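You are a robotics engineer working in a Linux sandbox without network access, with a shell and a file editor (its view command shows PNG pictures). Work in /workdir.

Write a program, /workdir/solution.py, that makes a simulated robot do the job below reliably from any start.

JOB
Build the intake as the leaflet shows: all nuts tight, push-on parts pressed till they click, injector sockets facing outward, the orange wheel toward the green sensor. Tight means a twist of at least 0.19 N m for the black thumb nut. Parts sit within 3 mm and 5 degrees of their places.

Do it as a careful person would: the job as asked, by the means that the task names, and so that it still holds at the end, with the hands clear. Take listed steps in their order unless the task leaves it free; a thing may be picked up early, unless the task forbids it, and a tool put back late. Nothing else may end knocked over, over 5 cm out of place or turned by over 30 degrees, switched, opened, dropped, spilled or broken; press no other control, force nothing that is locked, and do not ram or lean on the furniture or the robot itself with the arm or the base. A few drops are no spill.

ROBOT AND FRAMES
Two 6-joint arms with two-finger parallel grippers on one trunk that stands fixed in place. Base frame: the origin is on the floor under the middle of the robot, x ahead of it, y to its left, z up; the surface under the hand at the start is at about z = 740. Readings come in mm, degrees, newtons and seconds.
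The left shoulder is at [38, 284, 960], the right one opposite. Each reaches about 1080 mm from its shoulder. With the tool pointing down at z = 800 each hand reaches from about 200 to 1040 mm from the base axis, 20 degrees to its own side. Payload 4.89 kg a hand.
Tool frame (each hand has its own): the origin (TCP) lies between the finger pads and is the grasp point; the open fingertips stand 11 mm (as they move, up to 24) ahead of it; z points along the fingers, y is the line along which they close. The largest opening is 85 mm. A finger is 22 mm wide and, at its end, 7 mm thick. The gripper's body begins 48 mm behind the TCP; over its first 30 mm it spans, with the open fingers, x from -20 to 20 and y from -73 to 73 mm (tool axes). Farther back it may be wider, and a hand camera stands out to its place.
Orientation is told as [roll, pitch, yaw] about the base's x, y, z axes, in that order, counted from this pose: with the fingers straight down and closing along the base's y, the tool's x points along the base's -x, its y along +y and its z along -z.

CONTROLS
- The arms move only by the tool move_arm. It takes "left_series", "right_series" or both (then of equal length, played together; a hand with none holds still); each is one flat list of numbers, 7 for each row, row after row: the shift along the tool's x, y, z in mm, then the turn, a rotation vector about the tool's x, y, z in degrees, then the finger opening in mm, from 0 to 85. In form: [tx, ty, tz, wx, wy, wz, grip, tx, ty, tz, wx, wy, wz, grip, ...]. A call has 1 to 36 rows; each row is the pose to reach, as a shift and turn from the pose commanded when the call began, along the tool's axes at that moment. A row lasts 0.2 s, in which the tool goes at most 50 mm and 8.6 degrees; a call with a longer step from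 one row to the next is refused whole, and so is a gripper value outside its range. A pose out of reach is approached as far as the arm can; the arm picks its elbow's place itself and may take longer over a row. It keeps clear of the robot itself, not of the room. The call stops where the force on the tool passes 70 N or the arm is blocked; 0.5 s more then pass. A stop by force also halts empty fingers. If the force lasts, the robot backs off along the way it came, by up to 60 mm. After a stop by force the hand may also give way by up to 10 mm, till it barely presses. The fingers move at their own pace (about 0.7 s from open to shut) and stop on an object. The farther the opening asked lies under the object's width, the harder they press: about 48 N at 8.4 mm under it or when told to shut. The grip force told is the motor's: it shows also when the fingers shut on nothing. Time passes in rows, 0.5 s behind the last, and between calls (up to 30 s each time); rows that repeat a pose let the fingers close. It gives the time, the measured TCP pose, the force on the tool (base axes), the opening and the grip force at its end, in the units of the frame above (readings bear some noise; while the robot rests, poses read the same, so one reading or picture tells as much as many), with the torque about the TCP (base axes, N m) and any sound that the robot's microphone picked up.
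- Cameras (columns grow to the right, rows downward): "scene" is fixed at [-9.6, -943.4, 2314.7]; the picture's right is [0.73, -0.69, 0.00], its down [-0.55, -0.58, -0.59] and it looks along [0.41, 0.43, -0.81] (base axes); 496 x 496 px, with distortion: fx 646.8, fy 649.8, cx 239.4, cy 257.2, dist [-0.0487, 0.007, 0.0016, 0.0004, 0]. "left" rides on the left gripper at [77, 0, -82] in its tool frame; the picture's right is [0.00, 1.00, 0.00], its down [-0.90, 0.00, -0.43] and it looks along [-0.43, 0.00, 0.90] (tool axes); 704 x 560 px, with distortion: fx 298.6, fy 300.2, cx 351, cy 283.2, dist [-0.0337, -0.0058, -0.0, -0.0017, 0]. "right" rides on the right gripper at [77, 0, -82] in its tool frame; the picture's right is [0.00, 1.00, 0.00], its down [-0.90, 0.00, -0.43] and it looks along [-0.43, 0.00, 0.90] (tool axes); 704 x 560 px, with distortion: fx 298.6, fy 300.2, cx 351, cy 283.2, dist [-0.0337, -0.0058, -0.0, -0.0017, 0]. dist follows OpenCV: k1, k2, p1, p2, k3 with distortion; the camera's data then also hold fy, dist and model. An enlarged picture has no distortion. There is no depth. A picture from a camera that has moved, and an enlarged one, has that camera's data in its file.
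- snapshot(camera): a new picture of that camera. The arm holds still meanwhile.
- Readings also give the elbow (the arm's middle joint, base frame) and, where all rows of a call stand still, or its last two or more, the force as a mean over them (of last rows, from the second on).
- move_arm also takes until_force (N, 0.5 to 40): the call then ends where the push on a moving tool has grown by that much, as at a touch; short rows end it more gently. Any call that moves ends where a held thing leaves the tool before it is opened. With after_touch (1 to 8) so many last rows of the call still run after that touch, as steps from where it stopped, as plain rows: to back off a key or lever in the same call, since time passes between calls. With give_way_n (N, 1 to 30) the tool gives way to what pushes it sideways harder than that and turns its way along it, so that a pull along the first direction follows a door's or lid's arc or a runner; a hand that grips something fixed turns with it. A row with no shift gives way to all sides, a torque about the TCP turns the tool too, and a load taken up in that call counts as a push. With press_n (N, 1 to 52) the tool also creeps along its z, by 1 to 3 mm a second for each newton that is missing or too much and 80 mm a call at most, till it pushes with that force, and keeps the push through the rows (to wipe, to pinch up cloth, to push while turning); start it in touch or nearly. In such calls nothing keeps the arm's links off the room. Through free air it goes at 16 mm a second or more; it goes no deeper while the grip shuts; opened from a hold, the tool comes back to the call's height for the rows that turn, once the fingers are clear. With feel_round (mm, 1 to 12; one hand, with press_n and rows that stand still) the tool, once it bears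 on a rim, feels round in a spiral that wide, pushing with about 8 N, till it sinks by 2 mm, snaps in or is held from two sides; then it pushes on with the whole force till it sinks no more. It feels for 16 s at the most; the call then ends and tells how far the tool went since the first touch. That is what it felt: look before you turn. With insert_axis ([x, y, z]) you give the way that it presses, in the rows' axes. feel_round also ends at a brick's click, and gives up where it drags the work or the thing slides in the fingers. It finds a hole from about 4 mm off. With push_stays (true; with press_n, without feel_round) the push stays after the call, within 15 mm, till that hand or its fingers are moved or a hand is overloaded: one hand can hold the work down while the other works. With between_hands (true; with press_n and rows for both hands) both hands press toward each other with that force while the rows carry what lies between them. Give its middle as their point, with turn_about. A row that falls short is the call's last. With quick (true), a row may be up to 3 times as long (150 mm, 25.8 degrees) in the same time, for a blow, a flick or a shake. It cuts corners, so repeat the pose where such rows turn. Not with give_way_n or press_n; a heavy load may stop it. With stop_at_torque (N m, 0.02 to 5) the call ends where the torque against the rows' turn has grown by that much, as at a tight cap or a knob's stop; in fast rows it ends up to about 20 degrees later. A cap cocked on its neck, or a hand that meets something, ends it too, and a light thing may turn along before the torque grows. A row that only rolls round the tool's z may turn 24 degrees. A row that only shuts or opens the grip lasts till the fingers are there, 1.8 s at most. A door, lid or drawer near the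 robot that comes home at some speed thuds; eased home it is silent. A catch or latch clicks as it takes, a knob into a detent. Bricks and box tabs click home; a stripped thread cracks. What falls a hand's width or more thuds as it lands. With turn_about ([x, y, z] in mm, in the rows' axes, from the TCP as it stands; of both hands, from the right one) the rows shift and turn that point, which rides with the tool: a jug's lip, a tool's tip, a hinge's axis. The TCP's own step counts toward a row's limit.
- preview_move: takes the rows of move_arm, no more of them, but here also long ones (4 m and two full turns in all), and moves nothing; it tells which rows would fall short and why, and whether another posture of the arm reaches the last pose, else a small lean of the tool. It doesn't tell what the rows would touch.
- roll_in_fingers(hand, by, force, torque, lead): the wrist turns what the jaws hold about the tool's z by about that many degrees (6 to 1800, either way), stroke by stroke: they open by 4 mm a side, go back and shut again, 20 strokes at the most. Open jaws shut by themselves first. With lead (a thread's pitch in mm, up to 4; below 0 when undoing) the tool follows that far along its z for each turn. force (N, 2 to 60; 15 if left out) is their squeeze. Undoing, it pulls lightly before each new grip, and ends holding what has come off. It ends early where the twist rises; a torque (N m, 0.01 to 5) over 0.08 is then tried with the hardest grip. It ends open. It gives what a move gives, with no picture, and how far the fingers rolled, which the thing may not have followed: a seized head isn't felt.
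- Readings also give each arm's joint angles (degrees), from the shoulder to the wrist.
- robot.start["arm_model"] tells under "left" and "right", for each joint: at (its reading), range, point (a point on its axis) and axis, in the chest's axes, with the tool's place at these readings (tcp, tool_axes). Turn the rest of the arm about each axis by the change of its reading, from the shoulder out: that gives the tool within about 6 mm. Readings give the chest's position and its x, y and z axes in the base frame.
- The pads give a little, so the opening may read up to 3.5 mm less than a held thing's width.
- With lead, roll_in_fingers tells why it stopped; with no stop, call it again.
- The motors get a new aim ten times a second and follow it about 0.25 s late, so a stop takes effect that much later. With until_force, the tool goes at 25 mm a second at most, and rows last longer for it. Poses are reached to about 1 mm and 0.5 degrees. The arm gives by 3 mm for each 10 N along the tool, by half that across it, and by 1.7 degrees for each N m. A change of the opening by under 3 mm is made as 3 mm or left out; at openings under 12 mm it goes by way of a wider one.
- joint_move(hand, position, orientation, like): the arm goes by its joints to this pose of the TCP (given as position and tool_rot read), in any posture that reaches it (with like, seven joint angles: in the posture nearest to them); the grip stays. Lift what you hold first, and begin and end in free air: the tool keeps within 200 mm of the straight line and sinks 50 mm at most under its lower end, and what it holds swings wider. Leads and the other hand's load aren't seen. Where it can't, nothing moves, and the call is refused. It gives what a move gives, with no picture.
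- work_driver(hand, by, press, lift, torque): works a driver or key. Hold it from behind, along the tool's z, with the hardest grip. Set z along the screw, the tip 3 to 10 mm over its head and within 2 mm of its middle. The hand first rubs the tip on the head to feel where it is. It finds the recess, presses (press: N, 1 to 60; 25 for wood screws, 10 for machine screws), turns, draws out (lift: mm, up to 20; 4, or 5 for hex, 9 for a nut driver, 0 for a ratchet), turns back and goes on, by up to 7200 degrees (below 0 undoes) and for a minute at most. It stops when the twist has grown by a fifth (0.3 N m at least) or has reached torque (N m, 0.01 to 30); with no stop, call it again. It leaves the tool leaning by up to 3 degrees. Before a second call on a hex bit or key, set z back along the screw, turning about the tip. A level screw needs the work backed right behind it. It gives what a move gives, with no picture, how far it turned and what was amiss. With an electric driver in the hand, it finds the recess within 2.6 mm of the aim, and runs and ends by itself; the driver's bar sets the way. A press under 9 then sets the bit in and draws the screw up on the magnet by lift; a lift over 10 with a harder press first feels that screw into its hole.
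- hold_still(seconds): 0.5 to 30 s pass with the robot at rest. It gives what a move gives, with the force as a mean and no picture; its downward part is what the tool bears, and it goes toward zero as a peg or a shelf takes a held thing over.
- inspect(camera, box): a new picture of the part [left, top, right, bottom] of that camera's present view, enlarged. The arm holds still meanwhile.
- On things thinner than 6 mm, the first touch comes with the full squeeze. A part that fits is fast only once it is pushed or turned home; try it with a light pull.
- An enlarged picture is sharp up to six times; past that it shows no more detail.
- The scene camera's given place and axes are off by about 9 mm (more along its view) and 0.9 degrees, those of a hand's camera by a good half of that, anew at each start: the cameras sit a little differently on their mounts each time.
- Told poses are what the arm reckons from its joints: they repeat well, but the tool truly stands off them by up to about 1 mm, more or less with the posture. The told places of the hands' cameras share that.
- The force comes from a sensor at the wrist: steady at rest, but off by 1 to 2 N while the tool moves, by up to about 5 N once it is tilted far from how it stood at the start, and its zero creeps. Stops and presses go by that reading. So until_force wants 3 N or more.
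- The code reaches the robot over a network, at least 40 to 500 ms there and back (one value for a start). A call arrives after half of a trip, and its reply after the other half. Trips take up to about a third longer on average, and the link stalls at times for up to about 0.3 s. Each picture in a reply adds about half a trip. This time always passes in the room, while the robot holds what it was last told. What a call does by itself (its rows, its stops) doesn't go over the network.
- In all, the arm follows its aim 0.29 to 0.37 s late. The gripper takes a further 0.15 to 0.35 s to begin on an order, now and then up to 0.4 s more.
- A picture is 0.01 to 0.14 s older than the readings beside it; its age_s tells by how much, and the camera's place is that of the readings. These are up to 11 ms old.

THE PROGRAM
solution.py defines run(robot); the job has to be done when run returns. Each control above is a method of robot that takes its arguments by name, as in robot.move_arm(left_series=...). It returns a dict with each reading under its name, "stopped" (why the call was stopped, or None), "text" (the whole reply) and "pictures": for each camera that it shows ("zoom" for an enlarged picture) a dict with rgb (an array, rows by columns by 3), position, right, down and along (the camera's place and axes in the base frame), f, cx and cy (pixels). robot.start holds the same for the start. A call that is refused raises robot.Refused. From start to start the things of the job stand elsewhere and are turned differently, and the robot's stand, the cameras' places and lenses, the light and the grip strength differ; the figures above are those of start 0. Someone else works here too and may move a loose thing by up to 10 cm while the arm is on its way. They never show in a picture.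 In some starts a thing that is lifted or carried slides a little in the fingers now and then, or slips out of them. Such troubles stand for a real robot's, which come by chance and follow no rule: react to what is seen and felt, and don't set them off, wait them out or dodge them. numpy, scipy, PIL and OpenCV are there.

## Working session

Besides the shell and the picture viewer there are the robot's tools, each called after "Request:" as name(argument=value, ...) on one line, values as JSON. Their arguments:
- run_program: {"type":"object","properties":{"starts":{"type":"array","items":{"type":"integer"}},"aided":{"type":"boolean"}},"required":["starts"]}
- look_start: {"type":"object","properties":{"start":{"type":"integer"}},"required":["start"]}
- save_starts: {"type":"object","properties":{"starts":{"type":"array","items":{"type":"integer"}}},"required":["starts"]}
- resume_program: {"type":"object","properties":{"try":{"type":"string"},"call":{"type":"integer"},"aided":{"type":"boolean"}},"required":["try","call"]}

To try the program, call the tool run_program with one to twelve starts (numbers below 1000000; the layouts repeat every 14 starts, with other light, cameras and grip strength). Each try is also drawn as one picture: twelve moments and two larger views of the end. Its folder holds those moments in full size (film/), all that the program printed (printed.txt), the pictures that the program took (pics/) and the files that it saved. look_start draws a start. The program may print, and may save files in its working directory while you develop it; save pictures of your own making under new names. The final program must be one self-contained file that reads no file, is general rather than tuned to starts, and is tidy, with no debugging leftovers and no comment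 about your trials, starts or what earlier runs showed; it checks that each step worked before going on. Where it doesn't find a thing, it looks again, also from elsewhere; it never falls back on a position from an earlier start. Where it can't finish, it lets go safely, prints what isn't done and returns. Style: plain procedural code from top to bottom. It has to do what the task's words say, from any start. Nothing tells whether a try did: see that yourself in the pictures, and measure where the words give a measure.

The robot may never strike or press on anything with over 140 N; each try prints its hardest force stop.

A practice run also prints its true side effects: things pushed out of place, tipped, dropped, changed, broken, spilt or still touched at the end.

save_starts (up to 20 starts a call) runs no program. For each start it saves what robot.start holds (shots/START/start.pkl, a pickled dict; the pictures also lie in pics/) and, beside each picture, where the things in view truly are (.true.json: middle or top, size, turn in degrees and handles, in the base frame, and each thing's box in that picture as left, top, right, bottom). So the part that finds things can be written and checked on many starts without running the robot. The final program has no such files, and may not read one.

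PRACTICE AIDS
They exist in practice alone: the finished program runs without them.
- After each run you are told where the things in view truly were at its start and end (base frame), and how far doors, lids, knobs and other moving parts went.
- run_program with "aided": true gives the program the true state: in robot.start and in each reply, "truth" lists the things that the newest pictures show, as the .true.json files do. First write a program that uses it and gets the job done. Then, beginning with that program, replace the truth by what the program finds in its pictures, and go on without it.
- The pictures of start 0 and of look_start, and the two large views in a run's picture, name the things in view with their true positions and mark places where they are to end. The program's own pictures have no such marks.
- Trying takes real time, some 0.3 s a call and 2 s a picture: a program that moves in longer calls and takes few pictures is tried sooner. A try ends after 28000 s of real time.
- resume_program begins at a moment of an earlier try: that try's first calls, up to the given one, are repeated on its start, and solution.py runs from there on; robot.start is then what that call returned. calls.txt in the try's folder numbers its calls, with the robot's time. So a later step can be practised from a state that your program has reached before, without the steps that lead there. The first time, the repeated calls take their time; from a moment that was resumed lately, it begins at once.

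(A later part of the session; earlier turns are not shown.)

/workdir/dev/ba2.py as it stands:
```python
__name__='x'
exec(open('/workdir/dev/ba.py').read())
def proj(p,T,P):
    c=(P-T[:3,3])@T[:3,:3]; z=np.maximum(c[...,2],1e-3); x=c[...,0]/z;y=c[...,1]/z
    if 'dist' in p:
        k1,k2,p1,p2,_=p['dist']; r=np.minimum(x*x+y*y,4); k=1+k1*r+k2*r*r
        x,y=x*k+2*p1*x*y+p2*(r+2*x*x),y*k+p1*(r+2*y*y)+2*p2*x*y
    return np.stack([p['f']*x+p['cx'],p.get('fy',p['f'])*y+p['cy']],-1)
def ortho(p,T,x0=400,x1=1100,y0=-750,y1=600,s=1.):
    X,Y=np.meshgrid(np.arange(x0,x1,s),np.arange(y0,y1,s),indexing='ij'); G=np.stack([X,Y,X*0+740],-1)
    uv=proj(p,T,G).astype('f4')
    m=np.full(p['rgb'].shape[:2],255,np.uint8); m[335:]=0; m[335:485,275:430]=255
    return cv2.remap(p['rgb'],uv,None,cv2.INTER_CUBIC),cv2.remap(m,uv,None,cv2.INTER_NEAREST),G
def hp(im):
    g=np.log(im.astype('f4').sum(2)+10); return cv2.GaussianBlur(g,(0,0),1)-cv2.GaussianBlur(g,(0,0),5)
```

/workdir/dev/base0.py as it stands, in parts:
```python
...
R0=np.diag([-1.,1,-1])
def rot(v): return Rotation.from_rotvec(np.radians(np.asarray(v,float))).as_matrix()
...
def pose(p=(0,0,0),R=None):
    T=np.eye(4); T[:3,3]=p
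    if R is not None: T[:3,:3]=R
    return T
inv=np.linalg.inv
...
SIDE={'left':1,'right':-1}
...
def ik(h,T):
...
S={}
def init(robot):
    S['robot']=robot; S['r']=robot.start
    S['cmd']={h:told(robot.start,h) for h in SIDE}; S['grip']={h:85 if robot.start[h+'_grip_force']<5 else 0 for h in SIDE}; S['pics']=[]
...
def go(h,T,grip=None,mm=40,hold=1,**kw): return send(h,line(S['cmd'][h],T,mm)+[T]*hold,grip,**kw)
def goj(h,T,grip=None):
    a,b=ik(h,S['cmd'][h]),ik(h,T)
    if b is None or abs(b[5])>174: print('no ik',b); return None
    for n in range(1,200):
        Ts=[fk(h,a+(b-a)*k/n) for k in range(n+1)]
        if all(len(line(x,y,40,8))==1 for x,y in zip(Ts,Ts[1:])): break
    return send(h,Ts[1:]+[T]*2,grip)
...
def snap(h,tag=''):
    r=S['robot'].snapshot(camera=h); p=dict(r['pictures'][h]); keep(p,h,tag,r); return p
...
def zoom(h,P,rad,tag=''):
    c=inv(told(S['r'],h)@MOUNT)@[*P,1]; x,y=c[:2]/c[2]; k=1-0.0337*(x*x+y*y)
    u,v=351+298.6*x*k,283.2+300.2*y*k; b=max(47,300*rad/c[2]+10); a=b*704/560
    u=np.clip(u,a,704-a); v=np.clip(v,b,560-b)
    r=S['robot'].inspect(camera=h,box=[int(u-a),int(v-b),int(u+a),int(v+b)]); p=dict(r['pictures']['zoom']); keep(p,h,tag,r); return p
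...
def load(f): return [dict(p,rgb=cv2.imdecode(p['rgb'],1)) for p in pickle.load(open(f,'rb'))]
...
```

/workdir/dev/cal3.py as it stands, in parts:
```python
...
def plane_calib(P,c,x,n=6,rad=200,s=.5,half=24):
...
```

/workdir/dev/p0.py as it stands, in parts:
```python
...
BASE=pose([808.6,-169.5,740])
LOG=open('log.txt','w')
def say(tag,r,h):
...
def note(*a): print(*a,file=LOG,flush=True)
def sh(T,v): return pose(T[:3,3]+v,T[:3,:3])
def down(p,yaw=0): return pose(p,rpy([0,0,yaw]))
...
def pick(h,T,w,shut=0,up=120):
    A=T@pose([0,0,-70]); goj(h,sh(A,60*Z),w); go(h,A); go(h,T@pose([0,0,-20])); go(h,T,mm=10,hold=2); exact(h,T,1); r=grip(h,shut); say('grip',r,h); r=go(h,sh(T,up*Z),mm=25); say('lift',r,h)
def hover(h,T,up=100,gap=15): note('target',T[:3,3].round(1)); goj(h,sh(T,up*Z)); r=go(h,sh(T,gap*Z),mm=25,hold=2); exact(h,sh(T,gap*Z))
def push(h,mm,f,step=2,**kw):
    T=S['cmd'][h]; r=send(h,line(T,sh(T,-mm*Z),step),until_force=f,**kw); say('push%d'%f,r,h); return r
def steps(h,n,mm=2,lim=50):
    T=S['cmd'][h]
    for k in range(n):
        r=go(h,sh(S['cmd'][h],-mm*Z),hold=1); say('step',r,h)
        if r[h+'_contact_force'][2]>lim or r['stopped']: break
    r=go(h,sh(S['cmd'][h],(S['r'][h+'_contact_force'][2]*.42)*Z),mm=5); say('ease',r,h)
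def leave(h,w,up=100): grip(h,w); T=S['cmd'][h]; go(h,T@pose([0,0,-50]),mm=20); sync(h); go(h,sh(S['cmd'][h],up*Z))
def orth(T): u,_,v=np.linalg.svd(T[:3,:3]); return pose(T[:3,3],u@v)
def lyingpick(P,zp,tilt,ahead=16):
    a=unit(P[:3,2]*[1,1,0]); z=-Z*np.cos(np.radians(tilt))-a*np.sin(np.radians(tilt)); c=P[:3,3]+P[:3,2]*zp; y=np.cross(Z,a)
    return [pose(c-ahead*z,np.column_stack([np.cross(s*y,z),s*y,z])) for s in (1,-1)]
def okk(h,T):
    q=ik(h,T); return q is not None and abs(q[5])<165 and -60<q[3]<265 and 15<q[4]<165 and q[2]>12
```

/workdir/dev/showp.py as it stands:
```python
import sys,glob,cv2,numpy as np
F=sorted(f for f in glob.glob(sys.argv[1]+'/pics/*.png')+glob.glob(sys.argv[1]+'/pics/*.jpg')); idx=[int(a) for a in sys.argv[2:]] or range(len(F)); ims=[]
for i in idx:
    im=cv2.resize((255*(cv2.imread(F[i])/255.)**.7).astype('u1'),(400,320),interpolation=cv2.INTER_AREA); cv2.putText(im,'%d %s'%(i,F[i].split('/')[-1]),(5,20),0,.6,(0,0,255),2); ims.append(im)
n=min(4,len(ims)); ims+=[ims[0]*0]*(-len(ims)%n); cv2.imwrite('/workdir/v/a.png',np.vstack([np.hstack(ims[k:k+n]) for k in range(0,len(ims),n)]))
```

View /workdir/v/a.png

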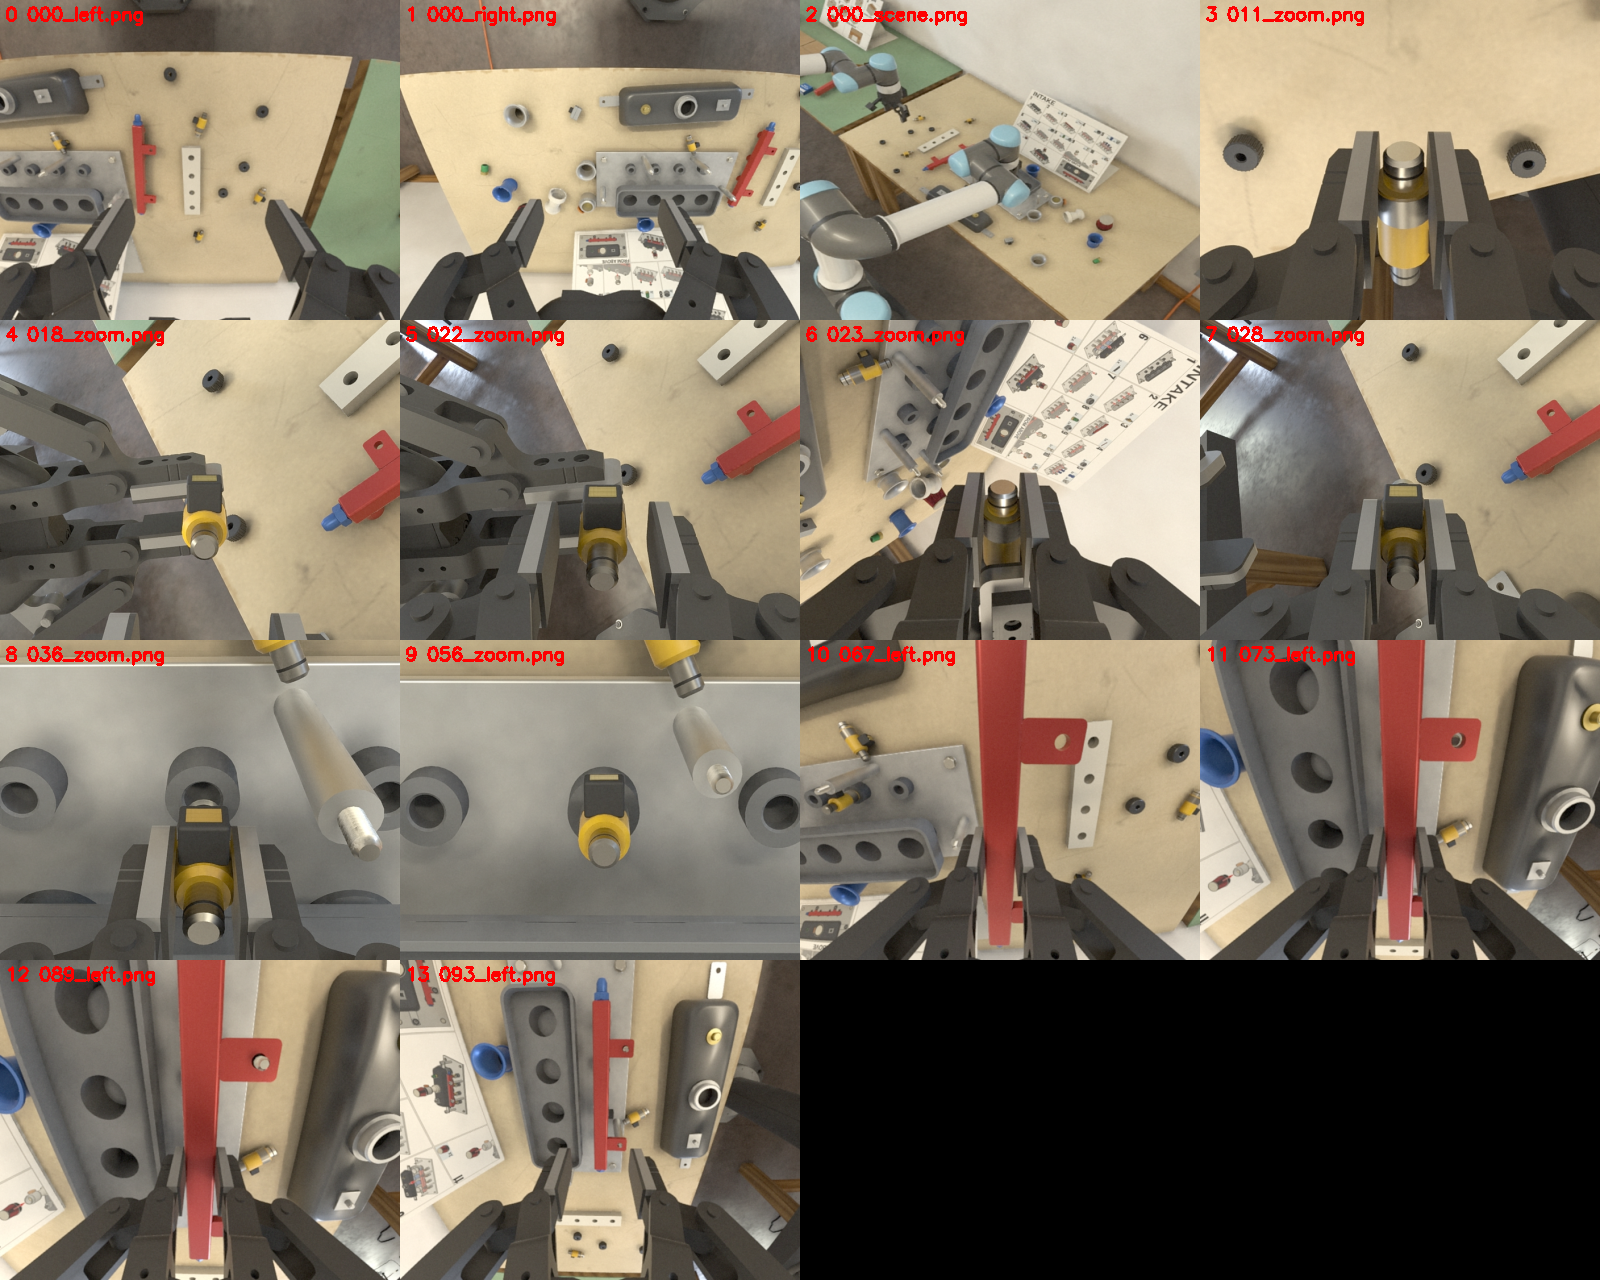

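```bash
cd /workdir
cat >> dev/p0.py <<'E'
_say=say
def say(tag,r,h):
    _say(tag,r,h)
    for l in r['text'].split('\n'):
        if any(w in l.lower() for w in ('click','sound','hear','thud','microph')): note('   TEXT',l[:200],[k for k in r if k.startswith(h)==False and not k.startswith(('left','right','chest'))])
E
cat > dev/p3.py <<'E'
GREEN=orth(np.array([[0.082, -0.289, -0.954, 748.477], [0.036, -0.956, 0.292, -661.085], [-0.996, -0.058, -0.068, 750],[0,0,0,1]]))
GREY=orth(np.array([[0.019, 0.872, -0.49, 594.344], [0.012, -0.49, -0.872, -393.014], [-1.0, 0.011, -0.02, 750.2],[0,0,0,1]]))
RESTR=orth(np.array([[-0.027, 0.41, 0.912, 802.24], [0.001, 0.912, -0.41, -460.39], [-1.0, -0.01, -0.025, 764.5],[0,0,0,1]]))
def choose(h,P,Ts,goal,spins):
    best=None
    for T in Ts:
        for s in spins:
            G=inv(P)@T; D=goal@pose(R=rot(Z*s))@G
            if okk(h,T) and okk(h,D) and okk(h,sh(D,100*Z)):
                c=abs(ik(h,D)[5])+abs(ik(h,T)[5])+200*max(0,-D[0,2])+500*max(0,-D[2,0])+500*max(0,-T[2,0])
                if best is None or c<best[0]: best=c,T,D
    note('chose',best[1][:3,2].round(2),best[1][:3,0].round(2),best[2][:3,2].round(2),best[2][:3,0].round(2)); return best[1:]
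def run(robot):
    robot.start.update(robot.hold_still(seconds=.5)); init(robot); L,R='left','right'; S['grip']={L:40,R:34}
    go(L,sh(S['cmd'][L],-150*X)); goj(L,down([500,400,1050]))
    P=pose([572.6,-168.3,740],rot(Z*3.6)); G=pose([0,0,70],R0)
    pick(R,P@G,66,up=180); snap(R,'cover'); T=BASE@pose([0,0,62])@G; hover(R,T,gap=20); snap(R,'hover'); push(R,30,5); steps(R,4); leave(R,60); snap(R,'left')
    C=BASE@pose([0,0,62])
    T,D=choose(R,GREEN,lyingpick(GREEN,15,45,14),C@pose([0,-82,45]),range(0,360,30))
    pick(R,T,36); zoom(R,(S['cmd'][R]@[0,0,16,1])[:3],45,'held'); hover(R,D,gap=14); zoom(R,(S['cmd'][R]@[0,0,16,1])[:3],45,'hover'); push(R,25,5); steps(R,9); zoom(R,(S['cmd'][R]@[0,0,16,1])[:3],45,'in'); leave(R,34); snap(R,'left')
    T,D=choose(R,GREY,lyingpick(GREY,11,45,14),pose([600,-400,740]),range(0,360,30))
    pick(R,T,46); zoom(R,(S['cmd'][R]@[0,0,16,1])[:3],45,'held'); hover(R,D,gap=8); push(R,15,4); leave(R,46); 
    Q=D@inv(T)@GREY; G=min((pose([0,0,25],R0@rot(Z*s)) for s in (0,180)),key=lambda G:abs(ik(R,Q@G)[5])); pick(R,Q@G,46); zoom(R,(S['cmd'][R]@[0,0,16,1])[:3],45,'held')
    hover(R,C@pose([0,82,45])@pose([0,0,25],R0),gap=14); push(R,25,5); steps(R,9); leave(R,44); snap(R,'left')
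    T,D=choose(R,RESTR,lyingpick(RESTR,50,45,8),pose([600,-450,740]),range(0,360,30))
    pick(R,T,66); zoom(R,(S['cmd'][R]@[0,0,16,1])[:3],70,'held'); hover(R,D,gap=8); push(R,15,4); leave(R,70); snap(R,'stood')
    G=pose([0,0,62],R0); pick(R,pose([600,-450,740])@G,66,up=200); zoom(R,(S['cmd'][R]@[0,0,16,1])[:3],70,'held'); hover(R,C@pose([0,0,48])@G,up=60,gap=16); push(R,25,5); steps(R,11); leave(R,64,60); snap(R,'left')
    go(R,sh(S['cmd'][R],-200*Y)); G=pose([0,0,30],R0@rot(Z*90)); P=pose([838.8,-380.9,740],rot(Z*50.6)); G=min((pose([0,0,30],R0@rot(Z*s)) for s in (90,-90)),key=lambda G:abs(ik(R,P@G)[5]))
    pick(R,P@G,66,up=220); zoom(R,(S['cmd'][R]@[0,0,16,1])[:3],70,'held'); hover(R,C@pose([0,0,101])@G,up=40,gap=16); push(R,25,5); steps(R,11); leave(R,64,30); snap(R,'left')
    go(R,sh(S['cmd'][R],-250*Y)); G=pose([0,0,60],R0); pick(R,pose([879.2,-568.2,740])@G,72,up=230); zoom(R,(S['cmd'][R]@[0,0,16,1])[:3],70,'held'); hover(R,C@pose([0,0,128])@G,up=40,gap=16); push(R,25,5); steps(R,11); leave(R,72,10); snap(R,'left')
E
cat dev/base0.py dev/p0.py dev/p3.py > solution.py; python - <<'E'
exec(open('/workdir/solution.py').read().replace("open('log.txt','w')","None"))
R='right';C=BASE@pose([0,0,62])
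choose(R,GREEN,lyingpick(GREEN,15,45,14),C@pose([0,-82,45]),range(0,360,30))
choose(R,GREY,lyingpick(GREY,11,45,14),pose([600,-400,740]),range(0,360,30))
choose(R,RESTR,lyingpick(RESTR,50,45,8),pose([600,-450,740]),range(0,360,30))
for T in (C@pose([0,0,128+60+60],R0),C@pose([0,82,45+25+150],R0),down([879,-568,1030])): print(ik(R,T))
E
```

```text
chose [ 0.68 -0.21 -0.71] [-0.68  0.21 -0.71] [ 0.04 -0.75 -0.66] [ 0.04 -0.66  0.75]
chose [ 0.35  0.62 -0.71] [0.35 0.62 0.71] [ 0.72 -0.01 -0.69] [-0.69  0.01 -0.72]Traceback (most recent call last):
  File "<stdin>", line 5, in <module>
  File "<string>", line 137, in choose
TypeError: 'NoneType' object is not subscriptable
```

```bash
cd /workdir; sed -i 's/lyingpick(RESTR,50,45,8),pose(\[600,-450,740\]),range(0,360,30)/lyingpick(RESTR,50,20,8),pose([600,-450,740]),range(180,300,15)/' dev/p3.py; cat dev/base0.py dev/p0.py dev/p3.py > solution.py; python - <<'E'
exec(open('/workdir/solution.py').read().replace("open('log.txt','w')","None"))
R='right';C=BASE@pose([0,0,62])
for s in range(0,360,45):
  try: print(s,end=' '); T,D=choose(R,RESTR,lyingpick(RESTR,50,20,8),pose([600,-450,740]),[s]); print(ik(R,T).round(),ik(R,D).round())
  except Exception as e: print()
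for T in (C@pose([0,0,128+60+60],R0),C@pose([0,82,45+25+150],R0),down([879,-568,1030])): print(ik(R,T))
E
```

```text
0 
45 chose [-0.31  0.14 -0.94] [-0.86  0.39  0.34] [ 0.66  0.68 -0.32] [-0.22 -0.23 -0.95]
[-15.  66.  39.  85.  87.   9.] [-46.  43. 135. 172.  19. -96.]
90 chose [-0.31  0.14 -0.94] [-0.86  0.39  0.34] [-0.01  0.95 -0.32] [ 0.   -0.32 -0.95]
[-15.  66.  39.  85.  87.   9.] [ -39.   44.   97.   79.   43. -159.]
135 
180 
225 chose [-0.31  0.14 -0.94] [-0.86  0.39  0.34] [-0.66 -0.68 -0.32] [ 0.22  0.23 -0.95]
[-15.  66.  39.  85.  87.   9.] [  0.  56.  71.  63. 132. 162.]
270 chose [-0.31  0.14 -0.94] [-0.86  0.39  0.34] [ 0.01 -0.95 -0.32] [-0.    0.32 -0.95]
[-15.  66.  39.  85.  87.   9.] [  8.  45. 110. 135. 160. 111.]
315 chose [-0.31  0.14 -0.94] [-0.86  0.39  0.34] [ 0.68 -0.66 -0.32] [-0.23  0.22 -0.95]
[-15.  66.  39.  85.  87.   9.] [  0.  61. 126. 251. 132.  17.]
[ 8.72827324 42.35918555 45.01592261 87.37510816 90.          8.72827324]
[14.53365363 48.15841121 38.84479308 87.00320429 90.         14.53365363]
[-19.50858812  51.4179161   31.70248881  83.12040492  90.
 -19.50858812]
```

```bash
cd /workdir; python - <<'E'
s=open('dev/p3.py').read()
s=s.replace("    T,D=choose(R,RESTR,lyingpick(RESTR,50,20,8),pose([600,-450,740]),range(180,300,15))",
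"""    T=min(lyingpick(RESTR,31,0,8),key=lambda T:abs(ik(R,T)[5])); RE=pose([720,-500,764.5],rot(Z*150)@RESTR[:3,:3]); pick(R,T,66); hover(R,RE@inv(RESTR)@T,gap=8); push(R,15,4); leave(R,66)
    T,D=choose(R,RE,lyingpick(RE,50,45,8),pose([600,-450,740]),range(0,360,15))""")
open('dev/p3.py','w').write(s)
E
cat dev/base0.py dev/p0.py dev/p3.py > solution.py; python - <<'E'
exec(open('/workdir/solution.py').read().replace("open('log.txt','w')","None"))
R='right'
T=min(lyingpick(RESTR,31,0,8),key=lambda T:abs(ik(R,T)[5])); RE=pose([720,-500,764.5],rot(Z*150)@RESTR[:3,:3]); print(ik(R,T),ik(R,RE@inv(RESTR)@T))
T,D=choose(R,RE,lyingpick(RE,50,45,8),pose([600,-450,740]),range(0,360,15))
E
```

```text
[-13.93381819  51.20561854  71.62913516 122.8347537   90.
  10.280197  ] [ -16.89052931   37.55919897   98.69424739  136.25344636   90.
 -142.67651412]
chose [ 0.41 -0.57 -0.71] [-0.41  0.57 -0.71] [-0.01  0.72 -0.69] [-0.01  0.69  0.72]
```

Request:
resume_program(try="011_start0", call=76)

```text
start 0: the program ran to its end; ended at 470 s after 219 calls; force stops 0; side effects: none; picture: runs/012_start0/film.png
truly, at the start (base frame, mm): red fuel rail middle [731.0, 72.0, 754.0], turned 174.0 degrees; carbon plenum cover middle [572.0, -169.0, 769.0], turned -86.0 degrees; short silver trumpet middle [592.0, -531.0, 758.0], turned -136.0 degrees; long blue trumpet middle [890.0, -217.0, 767.0], turned 80.0 degrees; long blue trumpet middle [785.0, -599.0, 767.0], turned 171.0 degrees; short silver trumpet middle [729.0, -381.0, 758.0], turned 158.0 degrees; fuel injector middle [807.0, 349.0, 748.0], turned 69.0 degrees; fuel injector middle [626.0, 191.0, 748.0], turned -109.0 degrees; fuel injector middle [948.0, 189.0, 748.0], turned -108.0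 degrees; fuel injector middle [665.0, -113.0, 750.0], turned 148.0 degrees; black thumb nut middle [535.0, 140.0, 747.0], turned -81.0 degrees; black thumb nut middle [723.0, 295.0, 747.0], turned -29.0 degrees; black thumb nut middle [795.0, 252.0, 747.0], turned 17.0 degrees; black thumb nut middle [600.0, 318.0, 747.0], turned -80.0 degrees; grey pressure sensor middle [588.0, -404.0, 750.0], turned -29.0 degrees; green temperature sensor middle [736.0, -658.0, 749.0], turned 163.0 degrees
truly, at the end (base frame, mm): red fuel rail middle [715.0, -178.0, 815.0], turned -90.0 degrees; carbon plenum cover middle [808.0, -171.0, 831.0], turned -90.0 degrees; short silver trumpet middle [592.0, -531.0, 758.0], turned -136.0 degrees; long blue trumpet middle [890.0, -217.0, 767.0], turned 80.0 degrees; long blue trumpet middle [785.0, -599.0, 767.0], turned 171.0 degrees; short silver trumpet middle [729.0, -381.0, 758.0], turned 158.0 degrees; fuel injector middle [807.0, 349.0, 748.0], turned 69.0 degrees; fuel injector middle [723.0, -138.0, 783.0], turned -90.0 degrees; fuel injector middle [948.0, 189.0, 748.0], turned -108.0 degrees; fuel injector middle [665.0, -113.0, 750.0], turned 148.0 degrees; black thumb nut middle [535.0, 140.0, 747.0], turned -81.0 degrees; black thumb nut middle [723.0, 295.0, 747.0], turned -29.0 degrees; black thumb nut middle [795.0, 252.0, 747.0], turned 17.0 degrees; black thumb nut middle [600.0, 318.0, 747.0], turned -80.0 degrees; grey pressure sensor middle [878.0, -159.0, 752.0], turned 35.0 degrees; green temperature sensor middle [807.0, -276.0, 853.0], turned -178.0 degrees
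```

```bash
cd /workdir; grep -v exact runs/012_start0/log.txt | sed "s/{'stopped': 'stopped in row/STOP/; s/(right hand): the force.*//; s/, /,/g" | awk '{print}' | cut -c1-125; python dev/showp.py runs/012_start0
```

```text
grip 140.2 [572.6,-168.4,810.0] [-0.1,0.0,3.7] F [0.2,-0.1,0.8] M [-0.1,-0.05,-0.07] w 40.2 47.9 
lift 142.7 [573.0,-167.2,989.8] [-0.1,0.1,3.7] F [0.1,0.0,-3.7] M [0.0,0.0,-0.01] w 40.2 47.6 
target [ 808.6 -169.5  872. ]
push5 152.8 [809.0,-169.9,871.9] [-0.1,0.0,0.1] F [0.6,-0.2,-2.4] M [-0.01,0.1,-0.02] w 40.2 48.1 STOP 13 
step 153.9 [809.0,-170.0,871.8] [-0.1,-0.1,0.0] F [0.3,-1.4,1.6] M [0.56,0.01,0.13] w 40.2 48.3 
step 155.0 [809.0,-170.0,871.8] [0.0,-0.1,0.0] F [-0.4,-1.6,6.8] M [0.29,0.16,-0.07] w 40.2 47.9 
step 156.1 [809.2,-169.9,871.8] [0.0,-0.1,0.1] F [-1.4,-1.6,9.7] M [0.24,0.12,-0.13] w 40.2 47.4 
step 157.2 [809.2,-169.8,871.8] [0.0,-0.2,0.1] F [-0.8,-1.0,13.7] M [-0.96,0.15,-0.39] w 40.2 48.1 
ease 158.5 [809.1,-169.8,871.8] [0.0,0.0,0.1] F [-0.1,-1.0,3.2] M [0.41,0.12,0.21] w 40.2 47.7 
chose [ 0.68 -0.21 -0.71] [-0.68  0.21 -0.71] [ 0.04 -0.75 -0.66] [ 0.04 -0.66  0.75]
grip 177.4 [725.5,-654.1,764.6] [0.0,-45.4,-17.3] F [-4.9,-0.5,19.7] M [0.14,0.02,0.14] w 18.7 46.7 
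lift 179.3 [726.8,-653.8,874.8] [0.3,-44.6,-17.4] F [1.8,-1.6,-0.5] M [0.17,0.16,0.13] w 18.7 47.0 
target [ 808.  -241.   871.2]
push5 190.8 [808.3,-240.4,877.4] [0.2,48.9,93.7] F [0.5,-0.2,0.8] M [0.07,0.11,-0.02] w 18.7 45.9 STOP 7 
step 191.9 [808.3,-240.4,877.3] [0.1,49.0,93.6] F [-0.6,-0.9,4.4] M [0.0,0.11,-0.01] w 18.7 46.7 
step 193.0 [808.3,-240.4,877.3] [0.0,49.1,93.5] F [-1.8,-1.4,8.4] M [-0.07,0.12,0.0] w 18.7 47.4 
step 194.1 [808.3,-240.4,877.2] [-0.2,49.3,93.4] F [-2.8,-2.1,12.3] M [-0.14,0.13,-0.03] w 18.7 47.4 
step 195.2 [808.3,-240.4,877.1] [-0.3,49.4,93.3] F [-3.7,-2.5,16.8] M [-0.22,0.14,-0.08] w 18.7 46.9 
step 196.3 [809.2,-241.6,874.5] [-0.3,49.5,93.4] F [2.2,-4.6,15.2] M [-0.25,0.1,0.05] w 18.7 45.6 
step 197.4 [809.3,-241.5,874.2] [-0.3,49.6,93.4] F [1.7,-5.0,18.2] M [-0.33,0.11,0.09] w 18.7 46.0 
step 198.4 [809.5,-241.5,873.6] [-0.3,49.7,93.4] F [1.2,-5.8,22.2] M [-0.38,0.21,0.02] w 18.3 44.9 
step 199.5 [809.5,-241.4,873.3] [-0.3,49.8,93.4] F [-0.4,-6.3,24.7] M [-0.4,0.2,0.07] w 18.3 45.0 
step 200.6 [809.3,-241.3,872.8] [-0.3,49.9,93.4] F [-1.7,-6.6,28.6] M [-0.48,0.24,0.07] w 17.9 43.7 
ease 202.1 [807.8,-240.2,872.1] [0.2,48.9,93.7] F [0.1,0.4,0.6] M [-0.13,0.04,0.04] w 17.9 43.0 
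chose [ 0.35  0.62 -0.71] [0.35 0.62 0.71] [ 0.72 -0.01 -0.69] [-0.69  0.01 -0.72]
grip 223.1 [583.5,-411.5,764.4] [0.0,45.4,-119.3] F [-5.7,-4.4,23.5] M [0.48,0.25,0.36] w 28.1 46.9 
lift 224.9 [584.9,-409.5,876.4] [-0.2,44.9,-119.5] F [2.4,-2.2,-0.5] M [0.26,0.18,0.3] w 28.1 46.3 
target [ 589.9 -399.9  760.7]
push4 235.5 [590.4,-399.6,764.5] [-0.4,-45.9,-0.3] F [2.0,-2.0,0.5] M [0.23,0.16,0.2] w 28.1 46.9 STOP 4 
grip 250.7 [599.7,-400.0,765.4] [0.0,0.0,0.0] F [0.3,-0.5,0.0] M [0.07,0.03,0.01] w 28.1 47.8 
lift 252.6 [599.5,-399.5,885.5] [0.1,0.0,0.0] F [0.9,-0.5,-1.0] M [0.08,0.14,-0.01] w 28.1 47.1 
target [808.6 -87.5 872. ]
push5 262.0 [807.9,-87.8,880.3] [0.0,0.0,0.0] F [0.2,-0.3,0.7] M [0.04,0.05,-0.01] w 28.1 48.0 STOP 6 
step 263.1 [808.4,-88.2,880.4] [0.0,-0.1,0.0] F [-0.3,-0.4,4.2] M [0.03,0.06,0.0] w 28.1 48.2 
step 264.1 [808.4,-88.2,880.4] [0.0,-0.1,0.0] F [-1.3,-0.5,7.5] M [-0.01,0.1,0.0] w 28.1 47.6 
step 265.2 [808.4,-88.2,880.4] [0.0,-0.1,0.0] F [-1.8,-0.5,10.8] M [-0.05,0.17,0.0] w 28.1 47.1 
step 266.3 [808.4,-88.2,880.4] [0.0,-0.2,0.0] F [-2.5,-1.1,14.5] M [-0.02,0.19,0.0] w 28.1 47.9 
step 267.4 [808.4,-88.2,880.4] [0.1,-0.2,0.0] F [-3.6,-1.2,18.4] M [-0.05,0.17,0.0] w 28.1 47.6 
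step 268.5 [808.4,-88.2,880.4] [0.1,-0.2,0.0] F [-3.9,-1.6,21.9] M [-0.05,0.24,0.0] w 28.1 47.7 
step 269.6 [808.4,-88.2,880.4] [0.1,-0.3,0.0] F [-4.9,-2.0,25.7] M [-0.04,0.23,0.0] w 28.1 48.0 
step 270.7 [808.4,-88.2,880.4] [0.1,-0.3,0.0] F [-5.5,-2.2,28.9] M [-0.06,0.29,0.0] w 28.1 48.1 
step 271.7 [808.4,-88.2,880.4] [0.1,-0.3,0.0] F [-5.9,-2.4,32.8] M [-0.08,0.36,0.01] w 28.1 48.0 
ease 273.2 [808.5,-88.2,880.4] [0.0,-0.1,0.0] F [-1.5,-0.4,7.0] M [-0.03,0.05,0.01] w 28.1 47.5 
grip 290.0 [830.7,-472.8,771.8] [-0.1,0.1,-24.1] F [0.9,-0.2,-0.7] M [0.05,0.14,-0.02] w 35.9 47.1 
lift 291.9 [829.9,-472.9,891.7] [-0.1,0.2,-24.1] F [0.1,-0.4,-1.3] M [0.08,0.0,-0.01] w 35.9 47.1 
target [ 701.9 -474.9  771.7]
push4 302.9 [702.4,-475.2,771.8] [0.4,0.1,125.7] F [0.0,-0.3,0.4] M [0.03,-0.02,0.0] w 35.9 47.2 STOP 7 
chose [ 0.41 -0.57 -0.71] [-0.41  0.57 -0.71] [-0.01  0.72 -0.69] [-0.01  0.69  0.72]
grip 322.1 [686.7,-455.0,769.3] [0.2,-44.8,-54.2] F [0.5,-1.0,-0.2] M [0.1,0.08,0.05] w 46.4 46.8 
lift 324.0 [686.9,-455.0,889.7] [0.2,-44.8,-54.2] F [0.6,-0.4,-0.5] M [0.05,0.11,0.01] w 46.4 47.0 
target [ 600.1 -455.8  795.5]
push4 333.7 [600.4,-455.2,799.7] [-0.1,46.4,-89.1] F [2.5,-1.8,-0.3] M [0.23,0.23,0.25] w 46.4 47.0 STOP 5 
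grip 351.0 [600.5,-450.5,801.6] [0.1,0.0,0.0] F [0.2,-0.1,-0.4] M [0.02,0.03,0.01] w 0.0 34.2 
lift 353.8 [599.1,-449.9,1002.1] [0.0,-0.2,0.0] F [0.4,-1.1,0.0] M [0.15,0.06,0.0] w 0.0 34.4 
target [ 808.6 -169.5  912. ]
push5 364.0 [808.4,-169.4,902.6] [0.0,-0.2,0.0] F [0.6,-0.6,0.0] M [0.09,0.1,0.01] w 0.0 34.2 
step 365.1 [808.6,-169.7,900.6] [0.0,-0.2,0.0] F [0.4,-0.5,0.3] M [0.07,0.06,0.01] w 0.0 34.2 
step 366.1 [808.4,-169.6,898.6] [0.0,-0.2,0.0] F [0.1,-0.4,0.0] M [0.06,0.03,0.0] w 0.0 34.3 
step 367.2 [808.5,-169.6,896.7] [0.0,-0.2,0.0] F [0.1,-0.3,0.2] M [0.04,0.02,-0.01] w 0.0 34.6 
step 368.3 [808.2,-169.4,894.6] [0.0,-0.2,0.0] F [0.0,-0.7,0.1] M [0.11,0.02,-0.01] w 0.0 34.6 
step 369.4 [808.4,-169.5,892.5] [0.0,-0.2,0.0] F [0.1,-0.6,-0.3] M [0.1,0.03,0.01] w 0.0 34.4 
step 370.5 [808.4,-169.4,890.8] [0.0,-0.2,0.0] F [0.9,-0.8,0.1] M [0.12,0.14,0.01] w 0.0 33.9 
step 371.6 [808.3,-169.5,888.4] [0.0,-0.2,0.0] F [0.2,-0.9,0.4] M [0.12,0.04,0.01] w 0.0 34.7 
step 372.6 [808.0,-169.5,886.6] [0.0,-0.2,0.0] F [0.3,-0.5,-0.1] M [0.07,0.05,0.01] w 0.0 33.6 
step 373.7 [808.3,-169.7,884.7] [0.0,-0.2,0.0] F [0.5,-0.2,-0.1] M [0.04,0.07,0.0] w 0.0 34.7 
step 374.8 [808.2,-169.5,882.6] [0.0,-0.2,0.0] F [0.5,-0.5,0.4] M [0.08,0.08,0.0] w 0.0 34.4 
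step 375.9 [808.3,-169.5,880.5] [0.0,-0.2,0.0] F [-0.1,-0.8,0.1] M [0.12,0.0,-0.01] w 0.0 34.7 
ease 377.0 [808.3,-169.5,880.6] [0.0,-0.2,0.0] F [-0.5,-0.8,0.3] M [0.11,-0.06,-0.01] w 0.0 34.5 
grip 394.0 [839.1,-380.9,770.9] [0.0,-0.2,-39.3] F [-1.3,-0.9,2.4] M [0.09,-0.08,0.0] w 48.8 46.9 
lift 396.7 [838.5,-380.3,990.0] [0.0,-0.1,-39.3] F [0.1,-0.3,-1.7] M [0.04,0.03,-0.02] w 48.8 46.8 
target [ 808.6 -169.5  933. ]
push5 406.1 [809.1,-169.1,924.1] [0.1,0.4,-89.6] F [0.3,-0.5,-1.8] M [0.08,0.03,0.01] w 48.8 46.9 
step 407.1 [809.0,-169.2,921.4] [0.1,0.4,-89.6] F [-0.3,-1.0,-1.2] M [0.15,-0.04,0.01] w 48.8 47.1 
step 408.2 [809.3,-169.2,920.1] [0.1,0.4,-89.6] F [0.0,-0.7,-1.5] M [0.1,0.0,0.0] w 48.8 46.7 
step 409.3 [809.3,-169.0,917.6] [0.1,0.4,-89.6] F [-0.3,-0.9,-1.3] M [0.13,-0.04,0.0] w 48.8 47.0 
step 410.4 [809.4,-169.1,916.2] [0.1,0.4,-89.6] F [0.3,-0.4,-1.4] M [0.05,0.05,-0.01] w 48.8 46.9 
step 411.5 [809.4,-169.1,914.1] [0.1,0.4,-89.6] F [0.4,-1.2,-1.4] M [0.18,0.06,0.0] w 48.8 46.2 
step 412.6 [809.2,-169.1,911.5] [0.1,0.4,-89.6] F [0.1,-0.4,-1.2] M [0.06,0.02,0.01] w 48.8 46.9 
step 413.7 [809.0,-169.2,909.5] [0.1,0.4,-89.6] F [-0.2,0.0,-1.3] M [0.0,-0.03,0.02] w 48.8 46.8 
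step 414.8 [809.3,-169.0,908.4] [0.1,0.4,-89.6] F [-0.1,-0.3,-1.3] M [0.04,-0.02,0.01] w 48.8 46.9 
step 415.8 [809.3,-169.2,905.9] [0.1,0.4,-89.6] F [-0.3,-0.3,-1.0] M [0.05,-0.05,0.0] w 48.8 47.6 
step 416.9 [809.1,-169.2,904.4] [0.1,0.4,-89.6] F [-0.3,-0.9,-1.7] M [0.14,-0.03,0.0] w 48.8 46.5 
step 418.0 [809.4,-169.2,901.8] [0.1,0.4,-89.6] F [0.5,-0.8,-1.1] M [0.12,0.07,0.01] w 48.8 46.7 
ease 419.1 [809.4,-169.2,901.9] [0.1,0.4,-89.6] F [0.4,-0.6,-1.0] M [0.09,0.06,0.01] w 48.8 47.6 
grip 437.8 [879.1,-567.8,801.0] [0.0,-0.1,0.2] F [2.0,0.9,3.1] M [0.11,0.02,-0.02] w 38.6 43.8 
lift 440.6 [879.3,-567.9,1029.8] [-0.1,0.1,0.2] F [0.5,-0.7,-1.0] M [0.12,0.09,0.01] w 38.6 43.3 
target [ 808.6 -169.5  990. ]
push5 450.8 [807.9,-170.0,981.0] [-0.1,0.0,-0.3] F [0.0,-0.5,-0.6] M [0.09,0.0,0.0] w 38.6 43.5 
step 451.9 [808.1,-169.6,978.9] [-0.1,0.0,-0.3] F [-0.3,-1.2,0.0] M [0.18,-0.06,0.01] w 38.6 43.4 
step 453.0 [808.2,-169.9,976.7] [-0.1,0.0,-0.3] F [0.4,-0.9,-1.0] M [0.14,0.06,0.0] w 38.6 43.8 
step 454.1 [808.3,-169.8,975.2] [-0.1,0.0,-0.3] F [0.0,-0.9,-0.6] M [0.15,-0.01,0.0] w 38.6 43.8 
step 455.2 [808.3,-169.9,972.6] [-0.1,0.0,-0.3] F [0.0,-1.3,-1.0] M [0.21,0.01,0.0] w 38.6 43.0 
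step 456.3 [808.3,-169.8,971.2] [-0.1,0.0,-0.3] F [0.0,-1.0,-0.8] M [0.16,0.01,0.0] w 38.6 43.4 
step 457.4 [808.4,-170.1,969.0] [-0.1,0.0,-0.3] F [-0.6,0.0,-0.6] M [0.02,-0.08,0.01] w 38.6 43.7 
step 458.5 [808.3,-169.9,966.6] [-0.1,0.0,-0.3] F [0.1,-1.1,-1.1] M [0.18,0.02,0.0] w 38.6 43.8 
step 459.5 [808.3,-169.7,965.6] [-0.1,0.0,-0.3] F [0.2,-0.9,-0.9] M [0.13,0.05,0.0] w 38.6 44.1 
step 460.6 [808.3,-170.0,962.8] [-0.1,0.0,-0.3] F [0.1,-0.5,-1.1] M [0.09,0.01,0.01] w 38.6 43.4 
step 462.5 [808.4,-169.8,960.7] [0.2,0.4,-0.3] F [0.3,-0.6,-0.6] M [0.1,0.02,-0.01] w 47.2 47.8 
step 463.6 [808.4,-169.8,958.7] [0.2,0.4,-0.3] F [0.9,-0.8,-1.2] M [0.13,0.11,0.0] w 47.2 48.0 
ease 464.6 [808.4,-169.8,958.7] [0.2,0.4,-0.3] F [0.9,-1.0,-1.2] M [0.16,0.12,-0.01] w 47.2 47.9 
```

View /workdir/v/a.png

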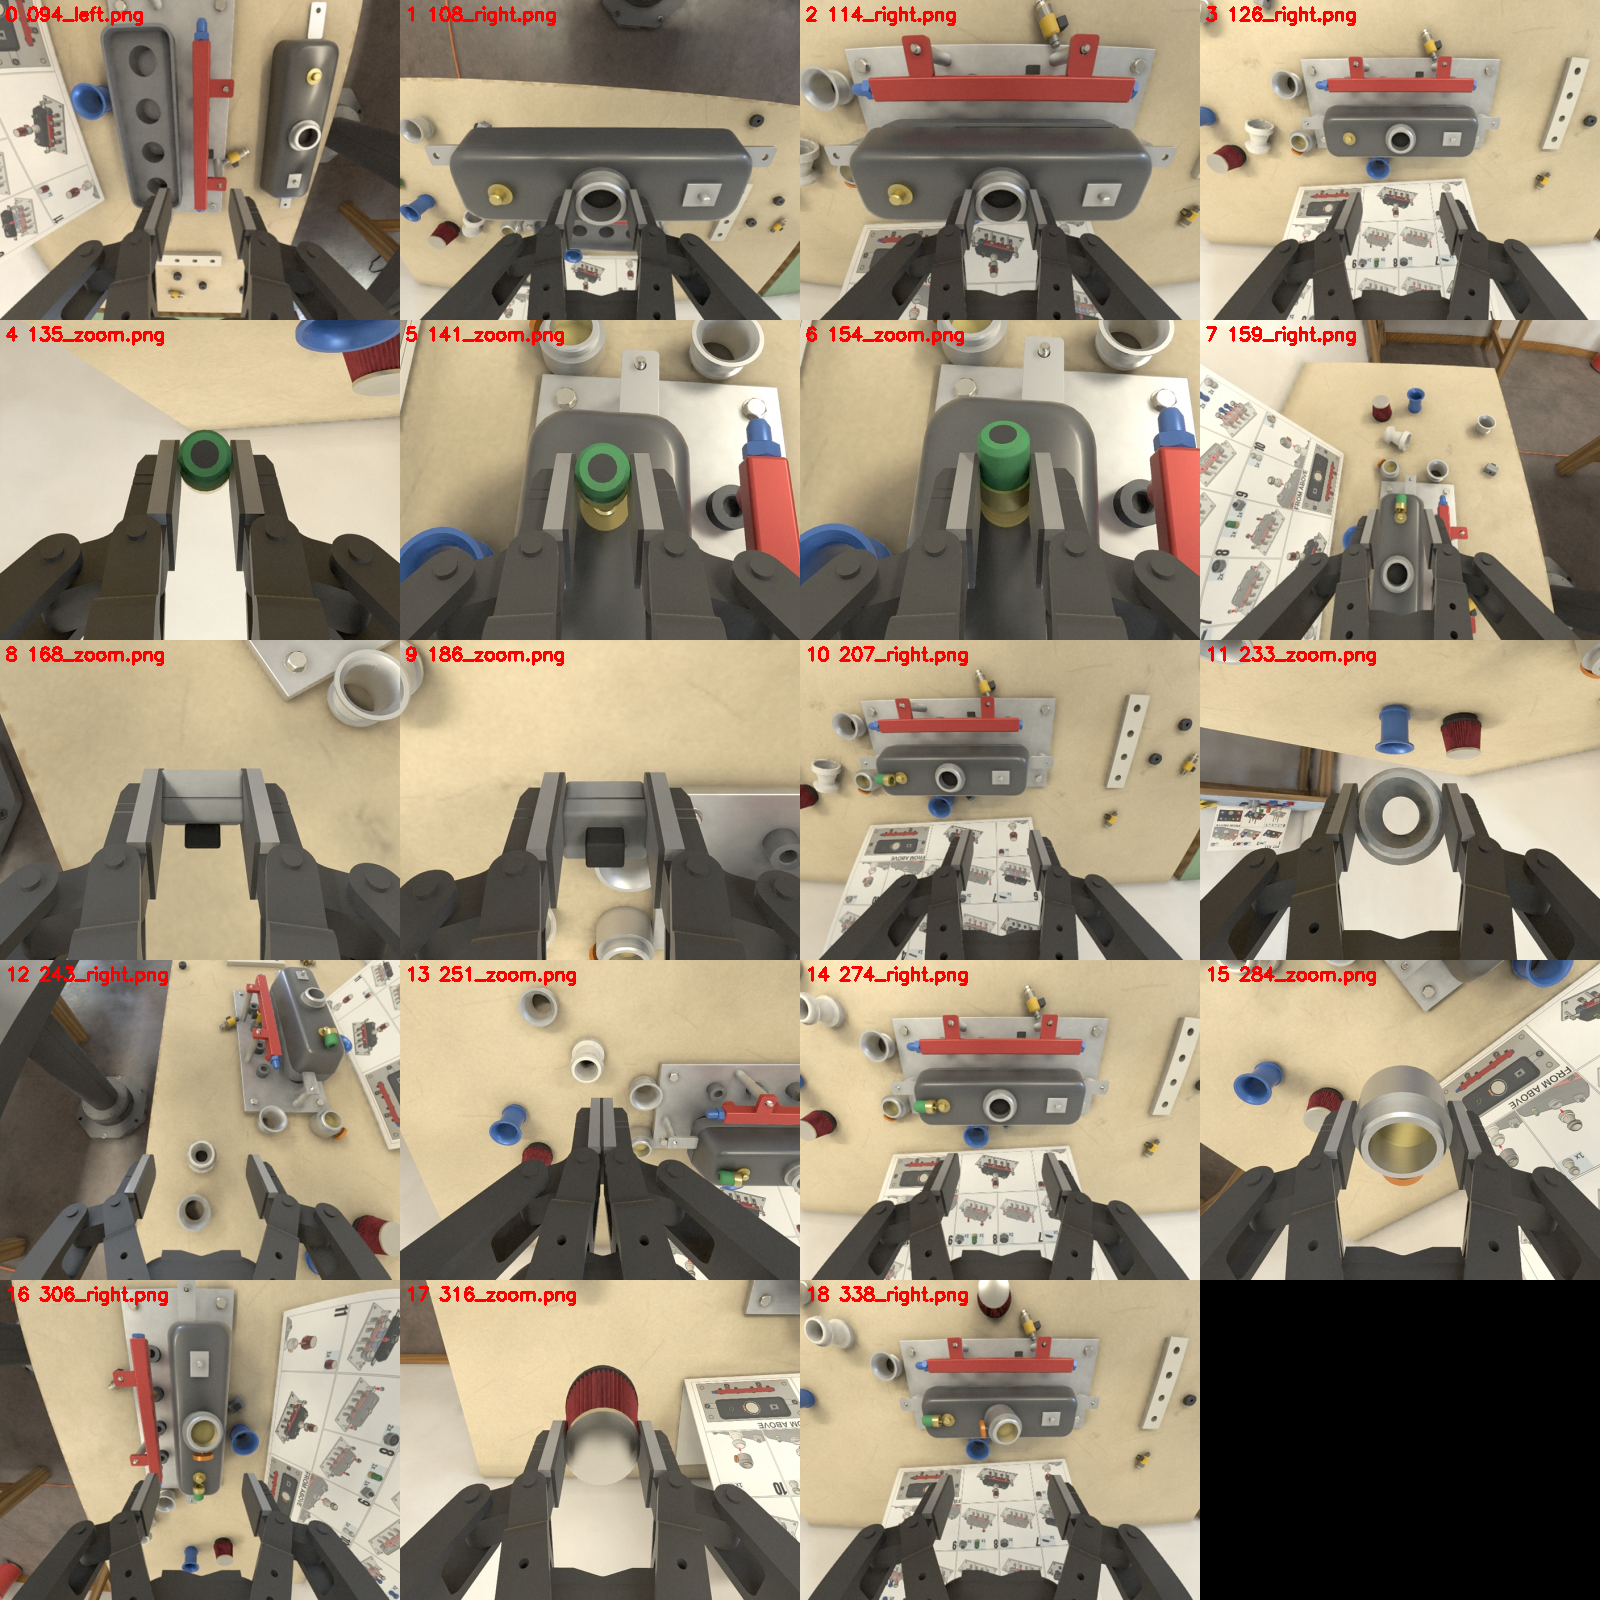

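```bash
cd /workdir
cat > dev/refcal.py <<'E'
exec(open('/workdir/dev/cal3.py').read())
import sys,io,contextlib
out={}
for n in map(int,sys.argv[2:]):
    A=load(f'data/s{n}.pkl')
    for h in SIDE:
        P=[p for p in A if p['hand']==h and p['tag'] in('survey','spinz')]
        t=time.time(); b=io.StringIO()
        with contextlib.redirect_stdout(b): x=plane_calib(P,(660,400*SIDE[h]),np.zeros(6),rad=190)
        out[n,h]=x; print(n,h,b.getvalue().split('\n')[1],round(time.time()-t),flush=True)
pickle.dump(out,open(sys.argv[1],'wb'))
E
(OMP_NUM_THREADS=1 python dev/refcal.py data/ref_a.pkl 0 1 2 3 4 5 6 > v/a.txt &  OMP_NUM_THREADS=1 python dev/refcal.py data/ref_b.pkl 7 8 9 10 11 12 13 > v/b.txt; wait); cat v/a.txt v/b.txt
```

```text
0 left 15243 [ 0.319 -0.802  9.246 -0.066 -0.337 -0.331] 0.2190360572222403 27
0 right 16049 [-0.265 -3.55  -6.675  0.2   -0.289  0.03 ] 0.19884126539000135 22
1 left 20900 [-0.373 -4.36  -5.015 -0.217 -0.49  -0.19 ] 0.20035136193897074 27
1 right 7145 [-0.535  1.443 -8.03  -0.117 -0.11   0.367] 0.21325754273254915 14
2 left 14601 [-0.395 -5.211  7.451 -0.016  0.125  0.296] 0.19151761369326437 21
2 right 15545 [-2.355  1.14   3.744 -0.285  0.292  0.57 ] 0.19253126983079483 21
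3 left 21676 [ 3.871 -0.916  8.432 -0.113  0.502 -0.11 ] 0.19586602593358293 31
3 right 12966 [-2.237  3.701  0.999 -0.183 -0.09   0.277] 0.254833368414495 19
4 left 14547 [ 2.235 -3.215 11.612 -0.327 -0.179  0.031] 0.21797827390986413 28
4 right 16521 [ 0.745  2.082  1.406 -0.53   0.009  0.147] 0.18641936190019237 23
5 left 2942 [ 0.373  3.469 12.286 -0.261  0.06   0.159] 0.2596830623427877 11
5 right 4389 [-0.203  2.329 -7.544  0.101 -0.617 -0.406] 0.24239664203179245 22
6 left 4471 [-0.338 -1.547 -7.356  0.455  0.285 -0.018] 0.2212258012804682 21
6 right 11748 [ 1.732  3.736  6.41   0.105  0.38  -0.536] 0.23484368341843265 18
7 left 1587 [-1.007  0.06  -6.412 -0.291  0.18  -0.591] 0.3294324598612093 23
7 right 8426 [-4.208  4.925  3.698  0.159 -0.351  0.098] 0.23808364887705125 22
8 left 2055 [-1.771  0.716 -1.585 -0.185 -0.087  0.548] 0.2877634476576816 28
8 right 14022 [-1.566 -3.151 -5.008 -0.568  0.245 -0.231] 0.23675193029970387 22
9 left 17523 [ 4.902  1.079 12.377  0.163 -0.052  0.269] 0.20096264073032444 26
9 right 12195 [-6.580e-01  3.152e+00 -6.346e+00  9.800e-02  4.000e-03 -3.200e-01] 0.23774463345898766 24
10 left 10142 [ 4.032 -0.911 12.558 -0.236 -0.025 -0.023] 0.2475394644618234 22
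10 right 13337 [ 0.817 -0.036  6.019  0.301  0.615  0.443] 0.24619305133219882 26
11 left 1913 [-1.548  0.679 -5.364 -0.145  0.039 -0.362] 0.281679261884932 20
11 right 11470 [ 6.052  0.048  1.332  0.241 -0.293  0.243] 0.24279201656355553 33
12 left 20362 [ 0.189  1.769  3.577 -0.112 -0.373 -0.183] 0.23471297775475364 28
12 right 14048 [ 2.351  3.916  5.994  0.168 -0.13  -0.418] 0.19680275710808814 22
13 left 20030 [-1.536  6.62   2.985  0.525  0.158  0.316] 0.19214899974753052 27
13 right 18366 [ 4.348 -6.689  0.462 -0.463 -0.362 -0.056] 0.2276832475974686 26
```

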